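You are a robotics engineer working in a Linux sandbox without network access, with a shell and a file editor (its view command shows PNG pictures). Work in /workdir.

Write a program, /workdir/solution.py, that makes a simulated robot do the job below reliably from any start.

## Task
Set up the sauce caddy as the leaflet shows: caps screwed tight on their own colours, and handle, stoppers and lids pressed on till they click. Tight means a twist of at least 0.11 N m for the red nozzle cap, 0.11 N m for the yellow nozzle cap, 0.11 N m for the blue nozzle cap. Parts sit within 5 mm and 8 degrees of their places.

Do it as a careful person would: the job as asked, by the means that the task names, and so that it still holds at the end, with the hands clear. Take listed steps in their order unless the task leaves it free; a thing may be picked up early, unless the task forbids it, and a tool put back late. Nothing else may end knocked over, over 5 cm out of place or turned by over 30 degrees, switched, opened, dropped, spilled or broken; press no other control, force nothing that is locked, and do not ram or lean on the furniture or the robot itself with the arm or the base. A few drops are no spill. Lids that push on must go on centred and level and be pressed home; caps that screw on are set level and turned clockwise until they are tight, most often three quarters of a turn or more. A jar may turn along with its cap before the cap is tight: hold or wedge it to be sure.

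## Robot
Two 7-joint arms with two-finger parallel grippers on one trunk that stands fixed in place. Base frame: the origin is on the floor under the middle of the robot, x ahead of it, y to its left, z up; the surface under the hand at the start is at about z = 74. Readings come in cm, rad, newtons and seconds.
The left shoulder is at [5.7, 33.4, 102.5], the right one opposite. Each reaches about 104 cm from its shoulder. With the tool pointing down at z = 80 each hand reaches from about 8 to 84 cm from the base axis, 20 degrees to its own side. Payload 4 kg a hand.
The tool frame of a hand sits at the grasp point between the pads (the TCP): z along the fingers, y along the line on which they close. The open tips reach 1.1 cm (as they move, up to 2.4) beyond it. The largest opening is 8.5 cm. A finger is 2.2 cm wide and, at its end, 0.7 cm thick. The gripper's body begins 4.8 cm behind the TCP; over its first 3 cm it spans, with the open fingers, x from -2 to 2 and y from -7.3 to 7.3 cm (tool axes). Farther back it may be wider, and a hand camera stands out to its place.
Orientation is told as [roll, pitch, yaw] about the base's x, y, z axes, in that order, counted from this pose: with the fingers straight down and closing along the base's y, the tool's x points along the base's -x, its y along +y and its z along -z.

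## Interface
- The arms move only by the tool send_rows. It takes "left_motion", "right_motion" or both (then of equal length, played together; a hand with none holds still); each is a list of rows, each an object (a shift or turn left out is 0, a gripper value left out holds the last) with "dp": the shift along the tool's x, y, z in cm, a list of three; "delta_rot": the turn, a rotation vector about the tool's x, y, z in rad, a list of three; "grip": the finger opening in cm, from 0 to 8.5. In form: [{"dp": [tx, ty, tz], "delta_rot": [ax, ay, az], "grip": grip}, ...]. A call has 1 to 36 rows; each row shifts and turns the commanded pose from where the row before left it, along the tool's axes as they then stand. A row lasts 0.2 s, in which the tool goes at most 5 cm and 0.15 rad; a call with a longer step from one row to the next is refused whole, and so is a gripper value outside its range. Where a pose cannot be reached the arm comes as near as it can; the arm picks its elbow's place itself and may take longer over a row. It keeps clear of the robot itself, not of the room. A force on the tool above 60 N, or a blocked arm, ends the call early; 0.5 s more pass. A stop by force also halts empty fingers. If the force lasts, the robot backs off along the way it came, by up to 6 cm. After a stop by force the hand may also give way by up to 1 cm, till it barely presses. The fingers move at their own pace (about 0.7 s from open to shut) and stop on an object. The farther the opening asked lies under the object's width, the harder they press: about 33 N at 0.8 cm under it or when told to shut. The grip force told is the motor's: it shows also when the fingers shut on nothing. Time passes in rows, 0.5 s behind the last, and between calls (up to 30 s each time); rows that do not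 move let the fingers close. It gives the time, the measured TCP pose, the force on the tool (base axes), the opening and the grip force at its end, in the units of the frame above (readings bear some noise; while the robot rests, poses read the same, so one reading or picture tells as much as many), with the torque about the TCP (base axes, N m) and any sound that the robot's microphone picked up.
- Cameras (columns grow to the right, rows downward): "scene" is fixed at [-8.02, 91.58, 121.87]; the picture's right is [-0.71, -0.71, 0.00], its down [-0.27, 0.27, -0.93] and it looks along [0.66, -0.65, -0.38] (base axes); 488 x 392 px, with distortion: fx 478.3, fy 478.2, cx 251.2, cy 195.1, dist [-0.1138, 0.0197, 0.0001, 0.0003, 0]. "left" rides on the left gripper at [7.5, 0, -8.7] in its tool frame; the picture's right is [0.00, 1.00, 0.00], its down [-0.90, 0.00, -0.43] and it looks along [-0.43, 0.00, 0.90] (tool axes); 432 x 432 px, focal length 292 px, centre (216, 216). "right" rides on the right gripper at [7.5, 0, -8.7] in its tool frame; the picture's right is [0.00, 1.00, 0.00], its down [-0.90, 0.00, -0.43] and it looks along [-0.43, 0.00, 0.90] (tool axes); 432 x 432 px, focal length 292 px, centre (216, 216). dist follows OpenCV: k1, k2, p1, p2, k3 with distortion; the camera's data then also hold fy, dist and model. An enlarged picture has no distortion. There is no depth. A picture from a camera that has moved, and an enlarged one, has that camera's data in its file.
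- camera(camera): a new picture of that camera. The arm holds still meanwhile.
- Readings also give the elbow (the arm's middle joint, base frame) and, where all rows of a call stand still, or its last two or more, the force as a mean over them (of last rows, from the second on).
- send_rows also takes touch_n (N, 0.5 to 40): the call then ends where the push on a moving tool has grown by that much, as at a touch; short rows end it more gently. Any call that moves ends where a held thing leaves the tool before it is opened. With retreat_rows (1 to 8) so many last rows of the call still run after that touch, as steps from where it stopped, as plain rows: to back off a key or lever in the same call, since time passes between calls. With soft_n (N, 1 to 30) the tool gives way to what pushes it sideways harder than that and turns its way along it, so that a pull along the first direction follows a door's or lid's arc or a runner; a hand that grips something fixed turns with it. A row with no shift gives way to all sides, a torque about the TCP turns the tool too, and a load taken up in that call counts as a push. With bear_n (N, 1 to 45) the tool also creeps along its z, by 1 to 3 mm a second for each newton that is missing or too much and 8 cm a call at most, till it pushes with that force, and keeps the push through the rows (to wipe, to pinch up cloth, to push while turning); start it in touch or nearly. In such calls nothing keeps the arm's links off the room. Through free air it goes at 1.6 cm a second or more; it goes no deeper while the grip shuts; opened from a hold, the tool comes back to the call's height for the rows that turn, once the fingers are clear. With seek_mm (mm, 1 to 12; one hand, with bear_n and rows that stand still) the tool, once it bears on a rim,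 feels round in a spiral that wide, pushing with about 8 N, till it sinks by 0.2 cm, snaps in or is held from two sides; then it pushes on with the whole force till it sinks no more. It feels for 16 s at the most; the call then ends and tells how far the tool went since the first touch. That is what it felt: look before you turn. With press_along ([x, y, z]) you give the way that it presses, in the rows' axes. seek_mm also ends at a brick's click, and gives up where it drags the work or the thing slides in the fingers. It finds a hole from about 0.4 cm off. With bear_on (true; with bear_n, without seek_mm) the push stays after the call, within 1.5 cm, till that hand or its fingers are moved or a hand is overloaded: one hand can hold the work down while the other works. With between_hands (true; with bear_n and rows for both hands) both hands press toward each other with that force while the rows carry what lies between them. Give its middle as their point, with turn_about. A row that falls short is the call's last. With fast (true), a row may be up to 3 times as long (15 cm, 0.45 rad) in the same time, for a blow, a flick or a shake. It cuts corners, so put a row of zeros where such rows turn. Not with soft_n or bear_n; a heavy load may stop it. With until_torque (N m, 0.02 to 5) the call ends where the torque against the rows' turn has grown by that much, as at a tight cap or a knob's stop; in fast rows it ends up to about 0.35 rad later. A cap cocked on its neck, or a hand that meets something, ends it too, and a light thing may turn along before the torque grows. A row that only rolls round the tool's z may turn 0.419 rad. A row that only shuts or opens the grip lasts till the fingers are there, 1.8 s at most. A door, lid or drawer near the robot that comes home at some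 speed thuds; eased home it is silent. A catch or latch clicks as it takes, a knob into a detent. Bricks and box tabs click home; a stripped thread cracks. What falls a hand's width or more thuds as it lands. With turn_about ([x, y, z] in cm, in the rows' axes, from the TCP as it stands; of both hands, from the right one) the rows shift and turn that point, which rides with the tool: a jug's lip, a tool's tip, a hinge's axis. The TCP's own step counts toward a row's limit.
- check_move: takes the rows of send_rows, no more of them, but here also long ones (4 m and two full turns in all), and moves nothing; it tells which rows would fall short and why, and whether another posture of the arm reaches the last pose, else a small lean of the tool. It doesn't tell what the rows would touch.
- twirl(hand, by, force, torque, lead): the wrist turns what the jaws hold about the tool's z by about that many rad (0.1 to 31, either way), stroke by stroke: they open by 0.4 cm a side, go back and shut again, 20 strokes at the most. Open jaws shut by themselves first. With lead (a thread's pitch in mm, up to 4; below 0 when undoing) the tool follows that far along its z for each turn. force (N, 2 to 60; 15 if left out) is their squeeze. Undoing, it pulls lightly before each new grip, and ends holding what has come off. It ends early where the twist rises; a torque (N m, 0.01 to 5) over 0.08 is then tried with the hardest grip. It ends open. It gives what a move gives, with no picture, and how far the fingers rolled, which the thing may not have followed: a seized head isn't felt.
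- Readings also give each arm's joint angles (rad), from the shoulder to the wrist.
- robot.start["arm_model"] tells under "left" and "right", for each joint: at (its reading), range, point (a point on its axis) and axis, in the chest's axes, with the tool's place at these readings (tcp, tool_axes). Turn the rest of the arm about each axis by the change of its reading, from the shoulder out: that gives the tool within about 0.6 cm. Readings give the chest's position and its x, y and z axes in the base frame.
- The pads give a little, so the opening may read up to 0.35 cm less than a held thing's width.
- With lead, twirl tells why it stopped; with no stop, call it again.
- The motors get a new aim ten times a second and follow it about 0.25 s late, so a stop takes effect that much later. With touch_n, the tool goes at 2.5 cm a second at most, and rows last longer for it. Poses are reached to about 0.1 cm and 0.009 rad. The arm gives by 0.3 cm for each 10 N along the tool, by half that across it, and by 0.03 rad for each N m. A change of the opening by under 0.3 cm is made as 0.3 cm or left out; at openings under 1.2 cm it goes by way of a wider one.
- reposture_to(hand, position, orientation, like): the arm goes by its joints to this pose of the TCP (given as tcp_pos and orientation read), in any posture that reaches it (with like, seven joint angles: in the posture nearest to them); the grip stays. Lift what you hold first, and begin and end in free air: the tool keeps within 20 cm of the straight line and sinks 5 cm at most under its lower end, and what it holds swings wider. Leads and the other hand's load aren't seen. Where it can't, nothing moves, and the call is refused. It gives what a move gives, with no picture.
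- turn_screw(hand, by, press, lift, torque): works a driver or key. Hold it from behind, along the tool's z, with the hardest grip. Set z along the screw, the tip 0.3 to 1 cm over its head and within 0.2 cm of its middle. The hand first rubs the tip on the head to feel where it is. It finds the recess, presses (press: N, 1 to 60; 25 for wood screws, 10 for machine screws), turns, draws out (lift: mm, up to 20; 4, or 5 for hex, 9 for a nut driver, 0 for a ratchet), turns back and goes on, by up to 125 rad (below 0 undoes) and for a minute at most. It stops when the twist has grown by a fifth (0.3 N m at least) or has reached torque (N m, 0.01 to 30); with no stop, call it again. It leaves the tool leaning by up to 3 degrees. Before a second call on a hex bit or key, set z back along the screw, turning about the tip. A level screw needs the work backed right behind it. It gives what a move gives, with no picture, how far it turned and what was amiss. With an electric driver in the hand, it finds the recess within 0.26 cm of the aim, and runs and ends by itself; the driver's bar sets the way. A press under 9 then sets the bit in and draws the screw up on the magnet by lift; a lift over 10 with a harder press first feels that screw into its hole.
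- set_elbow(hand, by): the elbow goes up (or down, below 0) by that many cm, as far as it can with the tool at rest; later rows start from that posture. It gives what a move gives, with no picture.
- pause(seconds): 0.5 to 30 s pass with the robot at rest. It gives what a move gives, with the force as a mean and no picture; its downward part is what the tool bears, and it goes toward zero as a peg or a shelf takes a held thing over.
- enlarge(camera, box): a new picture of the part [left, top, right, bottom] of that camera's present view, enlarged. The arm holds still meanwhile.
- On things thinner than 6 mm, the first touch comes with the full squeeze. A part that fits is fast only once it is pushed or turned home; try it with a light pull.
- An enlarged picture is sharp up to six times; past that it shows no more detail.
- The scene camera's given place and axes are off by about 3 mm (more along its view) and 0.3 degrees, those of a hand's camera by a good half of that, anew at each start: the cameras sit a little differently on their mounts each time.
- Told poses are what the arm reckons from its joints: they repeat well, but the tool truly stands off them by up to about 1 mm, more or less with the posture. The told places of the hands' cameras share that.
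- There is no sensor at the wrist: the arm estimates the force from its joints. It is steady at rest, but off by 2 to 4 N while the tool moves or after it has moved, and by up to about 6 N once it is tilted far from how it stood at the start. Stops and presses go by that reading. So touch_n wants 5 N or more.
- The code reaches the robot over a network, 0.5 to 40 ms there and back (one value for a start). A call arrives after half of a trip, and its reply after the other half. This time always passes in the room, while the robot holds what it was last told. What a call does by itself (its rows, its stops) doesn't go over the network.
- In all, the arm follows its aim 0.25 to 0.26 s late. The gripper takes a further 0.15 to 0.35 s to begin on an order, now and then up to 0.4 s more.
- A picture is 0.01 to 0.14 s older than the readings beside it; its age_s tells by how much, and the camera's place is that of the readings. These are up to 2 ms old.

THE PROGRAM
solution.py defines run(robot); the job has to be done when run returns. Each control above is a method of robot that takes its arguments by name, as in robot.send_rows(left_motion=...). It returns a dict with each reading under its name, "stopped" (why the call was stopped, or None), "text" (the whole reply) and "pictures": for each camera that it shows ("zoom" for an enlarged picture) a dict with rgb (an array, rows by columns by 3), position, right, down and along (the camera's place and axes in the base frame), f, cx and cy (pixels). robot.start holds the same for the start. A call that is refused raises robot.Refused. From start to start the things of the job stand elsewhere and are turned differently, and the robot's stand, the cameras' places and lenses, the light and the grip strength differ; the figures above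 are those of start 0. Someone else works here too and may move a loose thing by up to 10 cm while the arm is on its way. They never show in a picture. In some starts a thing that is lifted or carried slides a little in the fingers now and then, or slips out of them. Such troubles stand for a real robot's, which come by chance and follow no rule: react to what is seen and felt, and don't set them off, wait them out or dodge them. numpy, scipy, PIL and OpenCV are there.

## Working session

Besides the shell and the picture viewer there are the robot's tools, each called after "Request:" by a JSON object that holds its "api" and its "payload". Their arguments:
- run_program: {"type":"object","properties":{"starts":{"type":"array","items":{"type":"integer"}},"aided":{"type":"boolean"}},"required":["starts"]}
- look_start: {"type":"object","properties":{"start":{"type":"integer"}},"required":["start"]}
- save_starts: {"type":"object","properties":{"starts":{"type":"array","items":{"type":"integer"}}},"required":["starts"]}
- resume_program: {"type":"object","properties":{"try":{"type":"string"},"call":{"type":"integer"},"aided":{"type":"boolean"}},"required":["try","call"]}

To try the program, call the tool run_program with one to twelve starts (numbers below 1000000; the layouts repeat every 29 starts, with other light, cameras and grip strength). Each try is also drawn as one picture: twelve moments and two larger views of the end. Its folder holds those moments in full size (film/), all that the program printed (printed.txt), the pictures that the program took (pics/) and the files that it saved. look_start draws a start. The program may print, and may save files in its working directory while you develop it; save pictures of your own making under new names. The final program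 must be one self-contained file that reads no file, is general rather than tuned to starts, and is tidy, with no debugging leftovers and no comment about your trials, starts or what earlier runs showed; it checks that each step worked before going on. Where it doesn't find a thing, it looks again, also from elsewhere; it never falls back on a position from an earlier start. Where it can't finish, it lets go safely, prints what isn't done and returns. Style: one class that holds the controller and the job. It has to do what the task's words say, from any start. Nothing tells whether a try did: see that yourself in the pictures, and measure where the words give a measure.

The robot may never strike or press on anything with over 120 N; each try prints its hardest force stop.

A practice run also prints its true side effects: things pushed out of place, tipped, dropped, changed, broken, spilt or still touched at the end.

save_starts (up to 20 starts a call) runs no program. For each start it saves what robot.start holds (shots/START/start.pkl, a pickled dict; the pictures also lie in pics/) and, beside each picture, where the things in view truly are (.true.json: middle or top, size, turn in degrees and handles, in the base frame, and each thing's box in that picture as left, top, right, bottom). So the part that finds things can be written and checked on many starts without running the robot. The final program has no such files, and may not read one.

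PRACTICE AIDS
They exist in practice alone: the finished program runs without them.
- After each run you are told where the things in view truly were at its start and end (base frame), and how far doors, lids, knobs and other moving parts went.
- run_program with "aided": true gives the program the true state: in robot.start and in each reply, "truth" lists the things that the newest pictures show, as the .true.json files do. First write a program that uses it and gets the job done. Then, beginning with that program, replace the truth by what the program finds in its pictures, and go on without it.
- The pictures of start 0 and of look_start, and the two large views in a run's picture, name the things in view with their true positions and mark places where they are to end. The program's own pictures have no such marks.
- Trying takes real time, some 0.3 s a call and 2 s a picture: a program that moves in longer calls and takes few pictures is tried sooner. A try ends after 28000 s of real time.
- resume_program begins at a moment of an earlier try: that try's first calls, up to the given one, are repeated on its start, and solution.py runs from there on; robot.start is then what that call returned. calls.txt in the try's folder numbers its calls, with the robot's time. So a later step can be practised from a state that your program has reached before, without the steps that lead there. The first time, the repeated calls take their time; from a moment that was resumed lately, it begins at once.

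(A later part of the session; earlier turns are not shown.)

Request:
{"api": "run_program", "payload": {"starts": [190,191,192,193,204,207,210,213,215,217]}}

```text
start 190: the program ran to its end; ended at 1429 s after 897 calls; force stops 0; side effects: none; picture: runs/028_start190/film.png
truly, at the start (base frame, cm): short orange divider middle [66.5, -24.4, 76.8], turned -85.0 degrees; short orange divider middle [67.8, -39.4, 76.8], turned -85.0 degrees; chilli sauce bottle middle [62.7, 19.2, 80.7], turned 174.0 degrees; peanut sauce bottle middle [40.9, 28.4, 80.7], turned -124.0 degrees; sweet soy sauce bottle middle [41.8, 0.9, 80.7], turned 69.0 degrees; green topping jar middle [40.1, -13.0, 78.2], turned -164.0 degrees; pink topping jar middle [43.3, -35.4, 78.2], turned 83.0 degrees; steel pepper shaker middle [55.1, -39.8, 79.2], turned 78.0 degrees; black carrying handle middle [61.7, -32.3, 81.0], turned -85.0 degrees; red nozzle cap middle [42.3, 36.7, 76.5], turned 112.0 degrees; red tip stopper middle [64.2, -9.8, 75.8], turned 18.0 degrees; yellow nozzle cap middle [40.2, 7.9, 76.9], turned 0.0 degrees; yellow tip stopper middle [48.1, 25.3, 75.8], turned -145.0 degrees; blue nozzle cap middle [55.2, 30.6, 76.9], turned -40.0 degrees; blue tip stopper middle [34.4, 32.3, 75.8], turned -50.0 degrees; green jar lid middle [52.8, -48.5, 75.6], turned -107.0 degrees
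truly, at the end (base frame, cm): short orange divider middle [55.0, -9.4, 77.2], turned 5.0 degrees; short orange divider middle [54.4, -3.4, 77.2], turned 5.0 degrees; chilli sauce bottle middle [57.2, -0.3, 81.1], turned 94.0 degrees; peanut sauce bottle middle [57.8, -6.2, 81.1], turned 70.0 degrees; sweet soy sauce bottle middle [58.1, -12.2, 81.1], turned -164.0 degrees; green topping jar middle [51.0, -0.6, 78.6], turned -121.0 degrees; pink topping jar middle [52.4, -12.7, 78.6], turned 17.0 degrees; steel pepper shaker middle [51.7, -6.6, 79.6], turned 179.0 degrees; black carrying handle middle [54.7, -6.4, 81.4], turned 95.0 degrees; blue nozzle cap middle [58.1, -12.2, 88.0], turned -163.0 degrees; blue tip stopper middle [58.1, -12.2, 89.7], turned 157.0 degrees; green jar lid middle [51.0, -0.6, 81.7], turned 30.0 degrees; pink jar lid middle [52.4, -12.7, 81.7], turned 115.0 degrees; chicken dumpling pack middle [46.6, -73.8, 76.0], turned -82.0 degrees
The caddy is set up.

start 191: the program ran to its end; ended at 1632 s after 1012 calls; force stops 0; side effects: none; picture: runs/028_start191/film.png
truly, at the start (base frame, cm): short orange divider middle [59.5, -20.5, 76.8], turned -86.0 degrees; short orange divider middle [60.5, -35.4, 76.8], turned -86.0 degrees; chilli sauce bottle middle [40.1, 25.8, 80.7], turned -100.0 degrees; peanut sauce bottle middle [48.7, 23.1, 80.7], turned 82.0 degrees; sweet soy sauce bottle middle [34.5, 17.3, 80.7], turned 27.0 degrees; green topping jar middle [35.2, 3.2, 78.2], turned -6.0 degrees; pink topping jar middle [47.8, -48.9, 76.4], turned 177.0 degrees; steel pepper shaker middle [36.7, -42.8, 79.2], turned 19.0 degrees; black carrying handle middle [54.5, -28.3, 81.0], turned -86.0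 degrees; red nozzle cap middle [37.0, 40.2, 76.6], turned -175.0 degrees; red tip stopper middle [39.0, 9.5, 75.8], turned -172.0 degrees; yellow nozzle cap middle [53.2, 12.6, 76.9], turned 41.0 degrees; yellow tip stopper middle [41.2, 33.8, 75.8], turned 144.0 degrees; blue nozzle cap middle [29.4, 27.7, 76.9], turned -169.0 degrees; blue tip stopper middle [48.8, 29.9, 75.8], turned 161.0 degrees; green jar lid middle [32.1, -25.9, 75.6], turned -46.0 degrees
truly, at the end (base frame, cm): short orange divider middle [47.6, 0.7, 77.2], turned 4.0 degrees; short orange divider middle [48.1, -5.3, 77.2], turned 4.0 degrees; chilli sauce bottle middle [50.4, 4.0, 81.1], turned 65.0 degrees; peanut sauce bottle middle [51.0, -2.1, 81.1], turned 147.0 degrees; sweet soy sauce bottle middle [51.4, -8.2, 81.1], turned 131.0 degrees; green topping jar middle [44.4, 3.8, 78.6], turned 49.0 degrees; pink topping jar middle [45.4, -8.8, 78.6], turned 69.0 degrees; steel pepper shaker middle [44.8, -2.5, 79.6], turned -147.0 degrees; black carrying handle middle [47.8, -2.3, 81.4], turned 94.0 degrees; red nozzle cap middle [50.4, 4.0, 88.0], turned -67.0 degrees; red tip stopper middle [50.4, 4.0, 89.7], turned -128.0 degrees; yellow nozzle cap middle [51.0, -2.1, 88.0], turned -133.0 degrees; yellow tip stopper middle [51.0, -2.1, 89.7], turned 137.0 degrees; blue nozzle cap middle [51.4, -8.2, 88.0], turned -133.0 degrees; blue tip stopper middle [51.4, -8.2, 89.7], turned -26.0 degrees; green jar lid middle [44.4, 3.8, 81.7], turned 65.0 degrees
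Setback: the left divider slipped out of the hand.
Setback: the chilli bottle slipped out of the hand.
Setback: the shaker slipped out of the hand.
The caddy is set up.

start 192: the program ran to its end; ended at 1407 s after 914 calls; force stops 0; side effects: none; picture: runs/028_start192/film.png
truly, at the start (base frame, cm): short orange divider middle [55.9, -28.7, 76.8], turned -100.0 degrees; short orange divider middle [53.2, -43.4, 76.8], turned -100.0 degrees; chilli sauce bottle middle [61.6, 19.3, 80.7], turned 128.0 degrees; peanut sauce bottle middle [62.5, 28.8, 80.7], turned 95.0 degrees; sweet soy sauce bottle middle [39.7, 9.3, 80.7], turned 147.0 degrees; green topping jar middle [44.6, -23.7, 78.2], turned -6.0 degrees; pink topping jar middle [44.6, -36.6, 78.2], turned 78.0 degrees; steel pepper shaker middle [28.2, -54.7, 76.3], turned 173.0 degrees; black carrying handle middle [49.1, -35.1, 81.0], turned -100.0 degrees; red nozzle cap middle [54.1, 31.8, 76.9], turned 61.0 degrees; red tip stopper middle [42.2, 3.2, 75.8], turned -165.0 degrees; yellow nozzle cap middle [34.5, -14.1, 76.9], turned -124.0 degrees; yellow tip stopper middle [46.4, 27.6, 75.8], turned -59.0 degrees; blue nozzle cap middle [40.1, 22.5, 76.9], turned -42.0 degrees; blue tip stopper middle [36.2, 29.0, 75.0], turned -39.0 degrees; green jar lid middle [35.0, -30.9, 75.6], turned -100.0 degrees
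truly, at the end (base frame, cm): short orange divider middle [48.6, -11.1, 77.2], turned -11.0 degrees; short orange divider middle [49.7, -5.2, 77.2], turned -11.0 degrees; chilli sauce bottle middle [53.2, -2.8, 81.1], turned 153.0 degrees; peanut sauce bottle middle [52.3, -8.7, 81.1], turned -158.0 degrees; sweet soy sauce bottle middle [51.0, -14.5, 81.1], turned -114.0 degrees; green topping jar middle [47.2, -1.5, 78.6], turned 120.0 degrees; pink topping jar middle [45.2, -13.5, 78.6], turned 178.0 degrees; steel pepper shaker middle [46.1, -7.6, 79.6], turned -171.0 degrees; black carrying handle middle [49.1, -8.1, 81.4], turned -101.0 degrees; red nozzle cap middle [53.2, -2.8, 88.0], turned -106.0 degrees; red tip stopper middle [53.2, -2.8, 89.7], turned 116.0 degrees; yellow nozzle cap middle [52.3, -8.7, 88.0], turned 18.0 degrees; yellow tip stopper middle [52.3, -8.7, 89.7], turned -88.0 degrees; blue nozzle cap middle [51.0, -14.5, 88.0], turned -107.0 degrees; blue tip stopper middle [51.0, -14.5, 89.7], turned 40.0 degrees; green jar lid middle [47.2, -1.5, 81.7], turned 23.0 degrees
The caddy is set up.

start 193: the program ran to its end; ended at 1394 s after 902 calls; force stops 0; side effects: none; picture: runs/028_start193/film.png
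truly, at the start (base frame, cm): short orange divider middle [59.6, -26.9, 76.8], turned -93.0 degrees; short orange divider middle [58.9, -41.9, 76.8], turned -93.0 degrees; chilli sauce bottle middle [38.8, 32.0, 80.7], turned -32.0 degrees; peanut sauce bottle middle [51.3, 22.6, 80.7], turned 12.0 degrees; sweet soy sauce bottle middle [35.4, -2.0, 80.7], turned 97.0 degrees; green topping jar middle [48.4, -20.7, 78.2], turned -96.0 degrees; pink topping jar middle [47.3, -31.5, 78.2], turned -39.0 degrees; steel pepper shaker middle [37.7, -37.9, 79.2], turned -102.0 degrees; black carrying handle middle [53.7, -34.2, 81.0], turned -93.0 degrees; red nozzle cap middle [53.3, 33.7, 76.9], turned -46.0 degrees; red tip stopper middle [36.3, -11.2, 75.8], turned -162.0 degrees; yellow nozzle cap middle [52.6, 12.3, 76.9], turned 83.0 degrees; yellow tip stopper middle [36.1, 17.2, 75.8], turned 82.0 degrees; blue nozzle cap middle [39.3, 24.0, 76.9], turned 11.0 degrees; blue tip stopper middle [34.0, 6.5, 75.8], turned -71.0 degrees; green jar lid middle [33.8, -47.2, 75.6], turned -141.0 degrees
truly, at the end (base frame, cm): short orange divider middle [50.1, -10.4, 77.2], turned 177.0 degrees; short orange divider middle [50.3, -4.4, 77.2], turned -3.0 degrees; chilli sauce bottle middle [53.6, -1.6, 81.1], turned 3.0 degrees; peanut sauce bottle middle [53.3, -7.5, 81.1], turned -63.0 degrees; sweet soy sauce bottle middle [52.9, -13.6, 81.1], turned -137.0 degrees; green topping jar middle [47.3, -1.1, 78.6], turned -58.0 degrees; pink topping jar middle [47.0, -13.2, 78.6], turned -69.0 degrees; steel pepper shaker middle [47.1, -7.3, 79.6], turned 151.0 degrees; black carrying handle middle [50.2, -7.4, 81.4], turned 87.0 degrees; red nozzle cap middle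 [53.6, -1.6, 88.0], turned -59.0 degrees; red tip stopper middle [53.6, -1.6, 89.7], turned 71.0 degrees; yellow nozzle cap middle [53.3, -7.5, 88.0], turned 13.0 degrees; yellow tip stopper middle [53.3, -7.5, 89.7], turned 151.0 degrees; blue nozzle cap middle [52.9, -13.6, 88.0], turned 139.0 degrees; blue tip stopper middle [52.9, -13.6, 89.7], turned -46.0 degrees; green jar lid middle [47.3, -1.1, 81.7], turned -32.0 degrees
Setback: the fingers missed the pink jar.
The caddy is set up.

start 204: the program ran to its end; ended at 1413 s after 927 calls; force stops 0; side effects: none; picture: runs/028_start204/film.png
truly, at the start (base frame, cm): short orange divider middle [68.8, -0.3, 76.8], turned -76.0 degrees; short orange divider middle [72.5, -14.8, 76.8], turned -76.0 degrees; chilli sauce bottle middle [43.9, 46.5, 80.7], turned -135.0 degrees; peanut sauce bottle middle [53.8, 42.9, 80.7], turned -167.0 degrees; sweet soy sauce bottle middle [63.5, 23.1, 80.7], turned -165.0 degrees; green topping jar middle [37.5, 19.0, 78.2], turned -117.0 degrees; pink topping jar middle [42.0, -3.8, 78.2], turned -67.0 degrees; steel pepper shaker middle [60.8, -33.5, 76.2], turned -166.0 degrees; black carrying handle middle [65.3, -8.9, 81.0], turned -76.0 degrees; red nozzle cap middle [46.2, 56.5, 76.9], turned 158.0 degrees; red tip stopper middle [64.3, 15.4, 75.8], turned -22.0 degrees; yellow nozzle cap middle [56.3, 34.8, 76.9], turned -141.0 degrees; yellow tip stopper middle [57.6, 60.4, 74.8], turned 162.0 degrees; blue nozzle cap middle [30.7, 31.3, 76.6], turned -37.0 degrees; blue tip stopper middle [59.3, 53.8, 74.8], turned -76.0 degrees; green jar lid middle [46.6, -18.8, 75.6], turned -152.0 degrees
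truly, at the end (base frame, cm): short orange divider middle [54.9, 12.6, 77.2], turned 15.0 degrees; short orange divider middle [53.3, 18.4, 77.2], turned 15.0 degrees; chilli sauce bottle middle [55.4, 22.0, 81.1], turned -157.0 degrees; peanut sauce bottle middle [57.1, 16.2, 81.1], turned -40.0 degrees; sweet soy sauce bottle middle [58.7, 10.5, 81.1], turned 110.0 degrees; green topping jar middle [49.6, 20.8, 78.6], turned 92.0 degrees; pink topping jar middle [52.6, 8.8, 78.6], turned -5.0 degrees; steel pepper shaker middle [51.0, 14.7, 79.6], turned 176.0 degrees; black carrying handle middle [54.1, 15.5, 81.4], turned -75.0 degrees; red nozzle cap middle [55.4, 22.0, 88.0], turned 136.0 degrees; red tip stopper middle [55.4, 22.0, 89.7], turned -33.0 degrees; yellow nozzle cap middle [57.1, 16.2, 88.0], turned 169.0 degrees; yellow tip stopper middle [57.1, 16.2, 89.7], turned 149.0 degrees; blue nozzle cap middle [58.7, 10.5, 88.0], turned 79.0 degrees; blue tip stopper middle [58.7, 10.5, 89.7], turned -61.0 degrees; green jar lid middle [49.6, 20.8, 81.7], turned -111.0 degrees
The caddy is set up.

start 207: the program ran to its end; ended at 1254 s after 841 calls; force stops 0; side effects: none; picture: runs/028_start207/film.png
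truly, at the start (base frame, cm): short orange divider middle [70.1, -14.3, 76.8], turned -77.0 degrees; short orange divider middle [73.4, -29.0, 76.8], turned -77.0 degrees; chilli sauce bottle middle [58.8, 42.1, 80.7], turned 68.0 degrees; peanut sauce bottle middle [33.8, 21.0, 80.7], turned -25.0 degrees; sweet soy sauce bottle middle [44.5, -3.0, 80.7], turned -116.0 degrees; green topping jar middle [58.6, -15.7, 78.2], turned -41.0 degrees; pink topping jar middle [48.4, -39.7, 78.2], turned 101.0 degrees; steel pepper shaker middle [47.5, -25.1, 79.2], turned -171.0 degrees; black carrying handle middle [66.4, -22.8, 81.0], turned -77.0 degrees; red nozzle cap middle [31.9, 35.2, 76.9], turned 123.0 degrees; red tip stopper middle [47.9, -10.0, 75.8], turned 85.0 degrees; yellow nozzle cap middle [66.8, 5.1, 76.9], turned 169.0 degrees; yellow tip stopper middle [53.8, 36.3, 75.8], turned -97.0 degrees; blue nozzle cap middle [46.9, 33.9, 76.9], turned -159.0 degrees; blue tip stopper middle [56.8, 30.5, 75.8], turned 1.0 degrees; green jar lid middle [68.5, -38.7, 75.5], turned 174.0 degrees
truly, at the end (base frame, cm): short orange divider middle [56.6, -0.9, 77.2], turned 12.0 degrees; short orange divider middle [55.3, 5.0, 77.2], turned 12.0 degrees; chilli sauce bottle middle [57.5, 8.3, 81.1], turned 77.0 degrees; peanut sauce bottle middle [58.9, 2.7, 81.1], turned -49.0 degrees; sweet soy sauce bottle middle [60.3, -3.2, 81.1], turned -175.0 degrees; green topping jar middle [51.7, 7.5, 78.6], turned 68.0 degrees; pink topping jar middle [54.3, -4.5, 78.6], turned -141.0 degrees; steel pepper shaker middle [53.0, 1.3, 79.6], turned -91.0 degrees; black carrying handle middle [55.9, 2.0, 81.4], turned -77.0 degrees; red nozzle cap middle [57.5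, 8.3, 88.0], turned 38.0 degrees; red tip stopper middle [57.5, 8.3, 89.7], turned -33.0 degrees; yellow nozzle cap middle [58.9, 2.7, 88.0], turned -89.0 degrees; yellow tip stopper middle [58.9, 2.7, 89.7], turned -122.0 degrees; blue nozzle cap middle [60.3, -3.2, 88.0], turned -58.0 degrees; blue tip stopper middle [60.3, -3.2, 89.7], turned -8.0 degrees; green jar lid middle [51.7, 7.5, 81.7], turned -137.0 degrees
The caddy is set up.

start 210: the program ran to its end; ended at 1412 s after 912 calls; force stops 0; side effects: none; picture: runs/028_start210/film.png
truly, at the start (base frame, cm): short orange divider middle [56.8, -19.0, 76.8], turned -86.0 degrees; short orange divider middle [57.8, -33.9, 76.8], turned -86.0 degrees; chilli sauce bottle middle [33.1, 38.6, 80.7], turned 174.0 degrees; peanut sauce bottle middle [26.2, 27.5, 80.7], turned 41.0 degrees; sweet soy sauce bottle middle [47.6, 17.7, 80.7], turned -15.0 degrees; green topping jar middle [44.4, -19.5, 78.2], turned -143.0 degrees; pink topping jar middle [37.3, -47.8, 76.4], turned 8.0 degrees; steel pepper shaker middle [43.9, -42.5, 79.2], turned 161.0 degrees; black carrying handle middle [51.8, -26.8, 81.0], turned -86.0 degrees; red nozzle cap middle [58.0, 28.5, 76.6], turned 176.0 degrees; red tip stopper middle [53.4, 23.3, 75.8], turned 26.0 degrees; yellow nozzle cap middle [54.5, 6.7, 76.9], turned 99.0 degrees; yellow tip stopper middle [35.3, 27.2, 75.8], turned 76.0 degrees; blue nozzle cap middle [26.5, 0.3, 76.7], turned 57.0 degrees; green jar lid middle [28.4, -26.1, 75.4], turned 24.0 degrees; pink jar lid middle [31.3, -9.4, 75.6], turned 65.0 degrees
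truly, at the end (base frame, cm): short orange divider middle [45.4, -3.7, 77.2], turned -176.0 degrees; short orange divider middle [45.0, 2.3, 77.2], turned 5.0 degrees; chilli sauce bottle middle [47.8, 5.4, 81.1], turned 48.0 degrees; peanut sauce bottle middle [48.4, -0.5, 81.1], turned 105.0 degrees; sweet soy sauce bottle middle [48.7, -6.4, 81.1], turned -129.0 degrees; green topping jar middle [41.7, 5.2, 78.6], turned -64.0 degrees; pink topping jar middle [42.6, -6.9, 78.6], turned 76.0 degrees; steel pepper shaker middle [42.2, -0.8, 79.6], turned -30.0 degrees; black carrying handle middle [45.2, -0.7, 81.4], turned 94.0 degrees; red nozzle cap middle [47.8, 5.4, 88.0], turned -178.0 degrees; red tip stopper middle [47.8, 5.4, 89.7], turned 152.0 degrees; yellow nozzle cap middle [48.4, -0.5, 88.0], turned -165.0 degrees; yellow tip stopper middle [48.4, -0.5, 89.7], turned 130.0 degrees; blue nozzle cap middle [48.7, -6.4, 88.0], turned 162.0 degrees; blue tip stopper middle [48.7, -6.4, 89.7], turned -70.0 degrees; green jar lid middle [41.7, 5.2, 81.7], turned 132.0 degrees
The caddy is set up.

start 213: the program ran to its end; ended at 1635 s after 1006 calls; force stops 0; side effects: none; picture: runs/028_start213/film.png
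truly, at the start (base frame, cm): short orange divider middle [65.2, -31.7, 76.8], turned -101.0 degrees; short orange divider middle [62.4, -46.5, 76.8], turned -101.0 degrees; chilli sauce bottle middle [70.3, 12.6, 80.7], turned -101.0 degrees; peanut sauce bottle middle [72.3, 37.9, 76.5], turned -16.0 degrees; sweet soy sauce bottle middle [72.9, 4.4, 80.7], turned 55.0 degrees; green topping jar middle [41.6, -22.5, 78.2], turned -57.0 degrees; pink topping jar middle [52.8, -36.7, 78.2], turned 116.0 degrees; steel pepper shaker middle [47.7, -59.1, 76.2], turned 166.0 degrees; black carrying handle middle [58.4, -38.1, 81.0], turned -101.0 degrees; red nozzle cap middle [66.9, 23.0, 76.9], turned 173.0 degrees; red tip stopper middle [46.6, 3.6, 75.8], turned -82.0 degrees; yellow nozzle cap middle [59.3, 9.6, 76.9], turned 73.0 degrees; yellow tip stopper middle [58.8, 27.4, 75.8], turned -161.0 degrees; blue nozzle cap middle [49.5, 30.1, 76.9], turned 14.0 degrees; blue tip stopper middle [77.2, 16.3, 75.8], turned 34.0 degrees; green jar lid middle [40.4, -33.0, 75.6], turned 36.0 degrees
truly, at the end (base frame, cm): short orange divider middle [58.3, -14.0, 77.2], turned 169.0 degrees; short orange divider middle [59.4, -8.1, 77.2], turned -11.0 degrees; chilli sauce bottle middle [62.9, -5.7, 81.1], turned -80.0 degrees; peanut sauce bottle middle [61.9, -11.6, 81.1], turned -166.0 degrees; sweet soy sauce bottle middle [60.6, -17.5, 81.1], turned -146.0 degrees; green topping jar middle [57.1, -4.3, 78.6], turned -41.0 degrees; pink topping jar middle [54.8, -16.5, 78.6], turned -162.0 degrees; steel pepper shaker middle [55.9, -10.4, 79.6], turned 25.0 degrees; black carrying handle middle [58.8, -11.0, 81.4], turned 79.0 degrees; red nozzle cap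 middle [62.9, -5.7, 88.0], turned -3.0 degrees; red tip stopper middle [62.9, -5.7, 89.7], turned -120.0 degrees; yellow nozzle cap middle [61.9, -11.6, 88.0], turned 91.0 degrees; yellow tip stopper middle [61.9, -11.6, 89.7], turned 161.0 degrees; blue nozzle cap middle [60.6, -17.5, 88.0], turned 1.0 degrees; blue tip stopper middle [60.6, -17.5, 89.7], turned 24.0 degrees; green jar lid middle [57.1, -4.3, 81.7], turned 126.0 degrees
Setback: the soy bottle slipped out of the hand.
The caddy is set up.

start 215: the program ran to its end; ended at 1901 s after 1209 calls; force stops 0; side effects: none; picture: runs/028_start215/film.png
truly, at the start (base frame, cm): short orange divider middle [78.7, -17.0, 76.8], turned -78.0 degrees; short orange divider middle [81.9, -31.6, 76.8], turned -78.0 degrees; chilli sauce bottle middle [62.3, 28.6, 80.7], turned -157.0 degrees; peanut sauce bottle middle [45.3, 19.4, 80.7], turned -114.0 degrees; sweet soy sauce bottle middle [59.2, 14.6, 80.7], turned 29.0 degrees; green topping jar middle [63.6, -18.2, 78.2], turned -43.0 degrees; pink topping jar middle [58.9, -41.7, 78.2], turned -20.0 degrees; steel pepper shaker middle [50.1, -14.9, 79.2], turned -10.0 degrees; black carrying handle middle [74.9, -25.5, 81.0], turned -78.0 degrees; red nozzle cap middle [45.5, 10.2, 76.9], turned 176.0 degrees; red tip stopper middle [53.2, 12.9, 75.8], turned -111.0 degrees; yellow nozzle cap middle [54.2, -5.7, 76.9], turned -140.0 degrees; yellow tip stopper middle [40.9, 35.4, 75.8], turned 0.0 degrees; blue nozzle cap middle [71.0, 37.8, 76.6], turned -24.0 degrees; blue tip stopper middle [41.2, 41.7, 75.0], turned 47.0 degrees; green jar lid middle [51.5, -31.5, 75.3], turned -125.0 degrees
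truly, at the end (base frame, cm): short orange divider middle [65.2, -3.6, 77.2], turned 12.0 degrees; short orange divider middle [63.9, 2.2, 77.2], turned 12.0 degrees; chilli sauce bottle middle [66.1, 5.8, 81.1], turned 103.0 degrees; peanut sauce bottle middle [67.5, -0.1, 81.1], turned 53.0 degrees; sweet soy sauce bottle middle [68.8, -5.9, 81.1], turned -78.0 degrees; green topping jar middle [60.4, 4.7, 78.6], turned -32.0 degrees; pink topping jar middle [63.0, -7.3, 78.6], turned 55.0 degrees; steel pepper shaker middle [61.6, -1.3, 79.6], turned -105.0 degrees; black carrying handle middle [64.5, -0.7, 81.4], turned 102.0 degrees; red nozzle cap middle [66.1, 5.8, 88.0], turned -55.0 degrees; red tip stopper middle [66.1, 5.8, 89.7], turned -107.0 degrees; yellow nozzle cap middle [67.5, -0.1, 88.0], turned 73.0 degrees; yellow tip stopper middle [67.5, -0.1, 89.7], turned -158.0 degrees; blue nozzle cap middle [68.8, -5.9, 88.0], turned 113.0 degrees; blue tip stopper middle [68.8, -5.9, 89.7], turned 87.0 degrees; green jar lid middle [60.4, 4.7, 81.7], turned 10.0 degrees
Setback: the handle slipped out of the hand.
Setback: the fingers missed the red stopper.
Setback: the blue stopper slipped out of the hand.
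Setback: the right hand finds no way to its goal.
Setback: the right hand finds no way to its goal.
The caddy is set up.

start 217: the program ran to its end; ended at 1362 s after 919 calls; force stops 0; side effects: none; picture: runs/028_start217/film.png
truly, at the start (base frame, cm): short orange divider middle [81.8, -16.8, 76.8], turned -81.0 degrees; short orange divider middle [84.0, -31.7, 76.8], turned -81.0 degrees; chilli sauce bottle middle [54.7, 23.0, 80.7], turned -168.0 degrees; peanut sauce bottle middle [66.9, 40.0, 80.7], turned 107.0 degrees; sweet soy sauce bottle middle [70.5, 14.7, 80.7], turned -118.0 degrees; green topping jar middle [65.7, -17.6, 78.2], turned 102.0 degrees; pink topping jar middle [67.9, -38.6, 78.2], turned -82.0 degrees; steel pepper shaker middle [54.1, -15.2, 79.2], turned -161.0 degrees; black carrying handle middle [77.5, -25.1, 81.0], turned -81.0 degrees; red nozzle cap middle [51.0, 9.3, 76.9], turned 153.0 degrees; red tip stopper middle [63.5, -12.2, 75.8], turned -180.0 degrees; yellow nozzle cap middle [59.5, 16.2, 76.9], turned 149.0 degrees; yellow tip stopper middle [47.5, 38.9, 75.8], turned 68.0 degrees; blue nozzle cap middle [77.6, 36.2, 76.6], turned 103.0 degrees; blue tip stopper middle [61.9, 34.3, 75.8], turned -134.0 degrees; green jar lid middle [58.9, -34.0, 75.6], turned -68.0 degrees
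truly, at the end (base frame, cm): short orange divider middle [69.1, -2.8, 77.2], turned -171.0 degrees; short orange divider middle [68.2, 3.1, 77.2], turned -171.0 degrees; chilli sauce bottle middle [70.7, 6.6, 81.1], turned 26.0 degrees; peanut sauce bottle middle [71.8, 0.6, 81.1], turned 152.0 degrees; sweet soy sauce bottle middle [72.6, -5.3, 81.1], turned -149.0 degrees; green topping jar middle [64.9, 5.8, 78.6], turned 110.0 degrees; pink topping jar middle [66.8, -6.2, 78.6], turned 60.0 degrees; steel pepper shaker middle [65.8, -0.2, 79.6], turned 75.0 degrees; black carrying handle middle [68.7, 0.2, 81.4], turned 99.0 degrees; red nozzle cap middle [70.7, 6.6, 88.0], turned -1.0 degrees; red tip stopper middle [70.7, 6.6, 89.7], turned -100.0 degrees; yellow nozzle cap middle [71.8, 0.6, 88.0], turned 97.0 degrees; yellow tip stopper middle [71.8, 0.6, 89.7], turned 179.0 degrees; blue nozzle cap middle [72.6, -5.3, 88.0], turned 178.0 degrees; blue tip stopper middle [72.6, -5.3, 89.7], turned -175.0 degrees; green jar lid middle [64.9, 5.8, 81.7], turned -42.0 degrees
Setback: the blue stopper did not click.
The caddy is set up.
```

View /workdir/runs/028_start190/film.png

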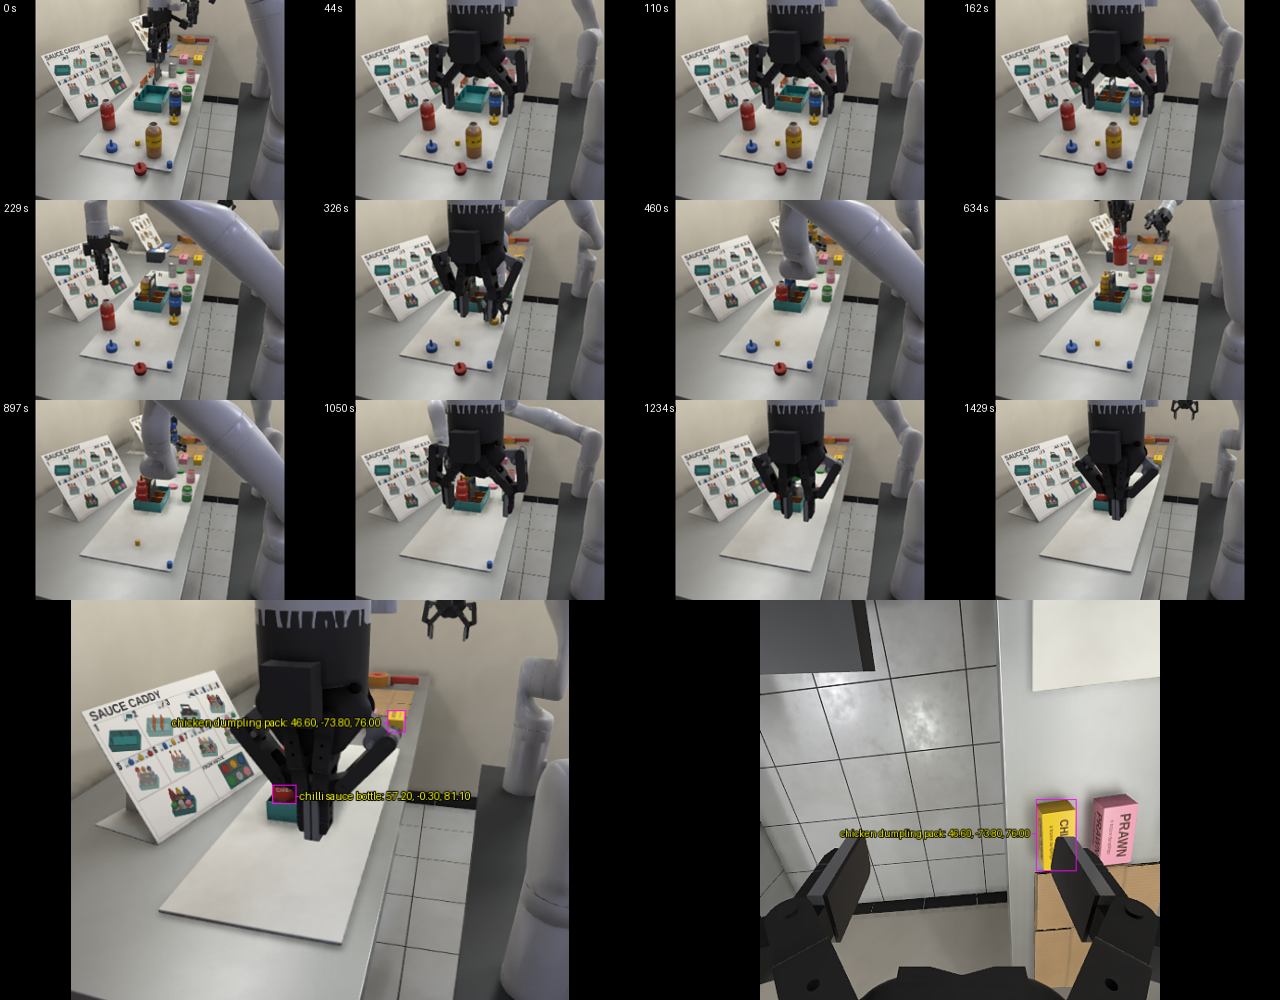

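```bash
cd /workdir && cat dev/t_off.py && ls runs/028_start190 runs/028_start190/film
```

```text
"""true offsets of bottles and jars from their cells' middles at the end of traced runs"""
import glob,pickle,sys,numpy as np
C={'chilli sauce bottle':(3.05,6.0,'chilli bottle'),'peanut sauce bottle':(3.05,0,'peanut bottle'),'sweet soy sauce bottle':(3.05,-6.0,'soy bottle'),'green topping jar':(-3.05,6.0,'green jar'),'steel pepper shaker':(-3.05,0,'shaker'),'pink topping jar':(-3.05,-6.0,'pink jar')}
A=[];M=[]
for d in sorted(sum([glob.glob(f'/workdir/runs/{a}*') for a in sys.argv[1:]],[])):
    r=pickle.load(open(sorted(glob.glob(d+'/round*.pkl'))[-1],'rb')); t={x['name']:x for x in r['truth']}; T=r['things']['tray']['T']
    h=t.get('black carrying handle')
    if not h: continue
    R=T[:2,:2]; o=[R.T@(np.array(t[n]['centre'][:2])-h['centre'][:2])-c[:2] if n in t else np.full(2,np.nan) for n,c in C.items()]
    m=[R.T@(r['things'][c[2]]['T'][:2,3]-T[:2,3])-c[:2] for c in C.values()]
    A.append(o); M.append(m); print(d[14:],np.linalg.norm(o,axis=1).round(2),np.linalg.norm(m,axis=1).round(2))
A=np.array(A);M=np.array(M); print(np.nanmean(A,0).round(2).tolist(),np.nanstd(A,0).round(2).tolist()); print('belief err',np.nanmean(M-A,0).round(2).tolist(),np.nanstd(M-A,0).round(2).tolist()); print(np.nanmin(A,0).round(2).tolist(),np.nanmax(A,0).round(2).tolist())
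runs/028_start190:
calls.txt
film
film.png
pics
printed.txt
solution.py

runs/028_start190/film:
00_0s.png
01_44s.png
02_110s.png
03_162s.png
04_229s.png
05_326s.png
06_460s.png
07_634s.png
08_897s.png
09_1050s.png
10_1234s.png
11_1429s.png
```

```bash
cd /workdir && ls runs/028_start190/pics | tail -12 && tail -25 runs/028_start190/calls.txt | cut -c1-200 && sed -n '/def inspect/,/def assemble/p' solution.py
```

```text
916_left.json
916_left.png
922_left.json
922_left.png
927_left.json
927_left.png
944_right.json
944_right.png
947_right.json
947_right.png
950_right.json
950_right.png
873 1385.6 s send_rows
874 1385.7 s check_move
875 1387.0 s send_rows
876 1388.5 s send_rows
877 1390.1 s send_rows
878 1391.6 s send_rows
879 1391.6 s check_move
880 1393.0 s send_rows
881 1393.1 s check_move
882 1397.7 s send_rows
883 1402.4 s reposture_to
884 1404.0 s send_rows
885 1404.1 s check_move
886 1407.7 s send_rows
887 1409.8 s set_elbow
888 1409.8 s camera
889 1409.9 s check_move
890 1413.4 s send_rows
891 1413.5 s camera
892 1413.5 s check_move
893 1417.1 s send_rows
894 1417.1 s camera
895 1417.6 s check_move
896 1423.5 s send_rows
897 1429.0 s reposture_to
    def inspect(self):
        """Looks the caddy over for parts that have come off again."""
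        views = self.look_round(self.tray)
        self.refit(self.tray, *views)
        for part in self.parts:
            if is_done(part) and self.match(part, part.T, views) < 0.4:
                self.identify(part, views)

    def assemble(self):
```

```bash
cd /workdir && cat > dev/ends.py <<'E'
"""the program's last pictures of each try of a run, side by side"""
import glob,sys,cv2,numpy as np
ds=sorted(sum([glob.glob(f'/workdir/runs/{a}*') for a in sys.argv[1:]],[]))
T=[]
for d in ds:
    fs=sorted(glob.glob(d+'/pics/*.png'),key=lambda f:int(f.split('/')[-1].split('_')[0]))
    im=cv2.imread(fs[-2]); im=cv2.resize(im[20:330,60:370],(380,380)); cv2.putText(im,d.split('start')[-1],(5,25),0,.8,(0,0,255),2); T.append(im)
while len(T)%4: T.append(T[0]*0)
cv2.imwrite('/workdir/pics/ends.png',np.vstack([np.hstack(T[i:i+4]) for i in range(0,len(T),4)]))
E
python3 dev/ends.py 028
```

```text
(no output)
```

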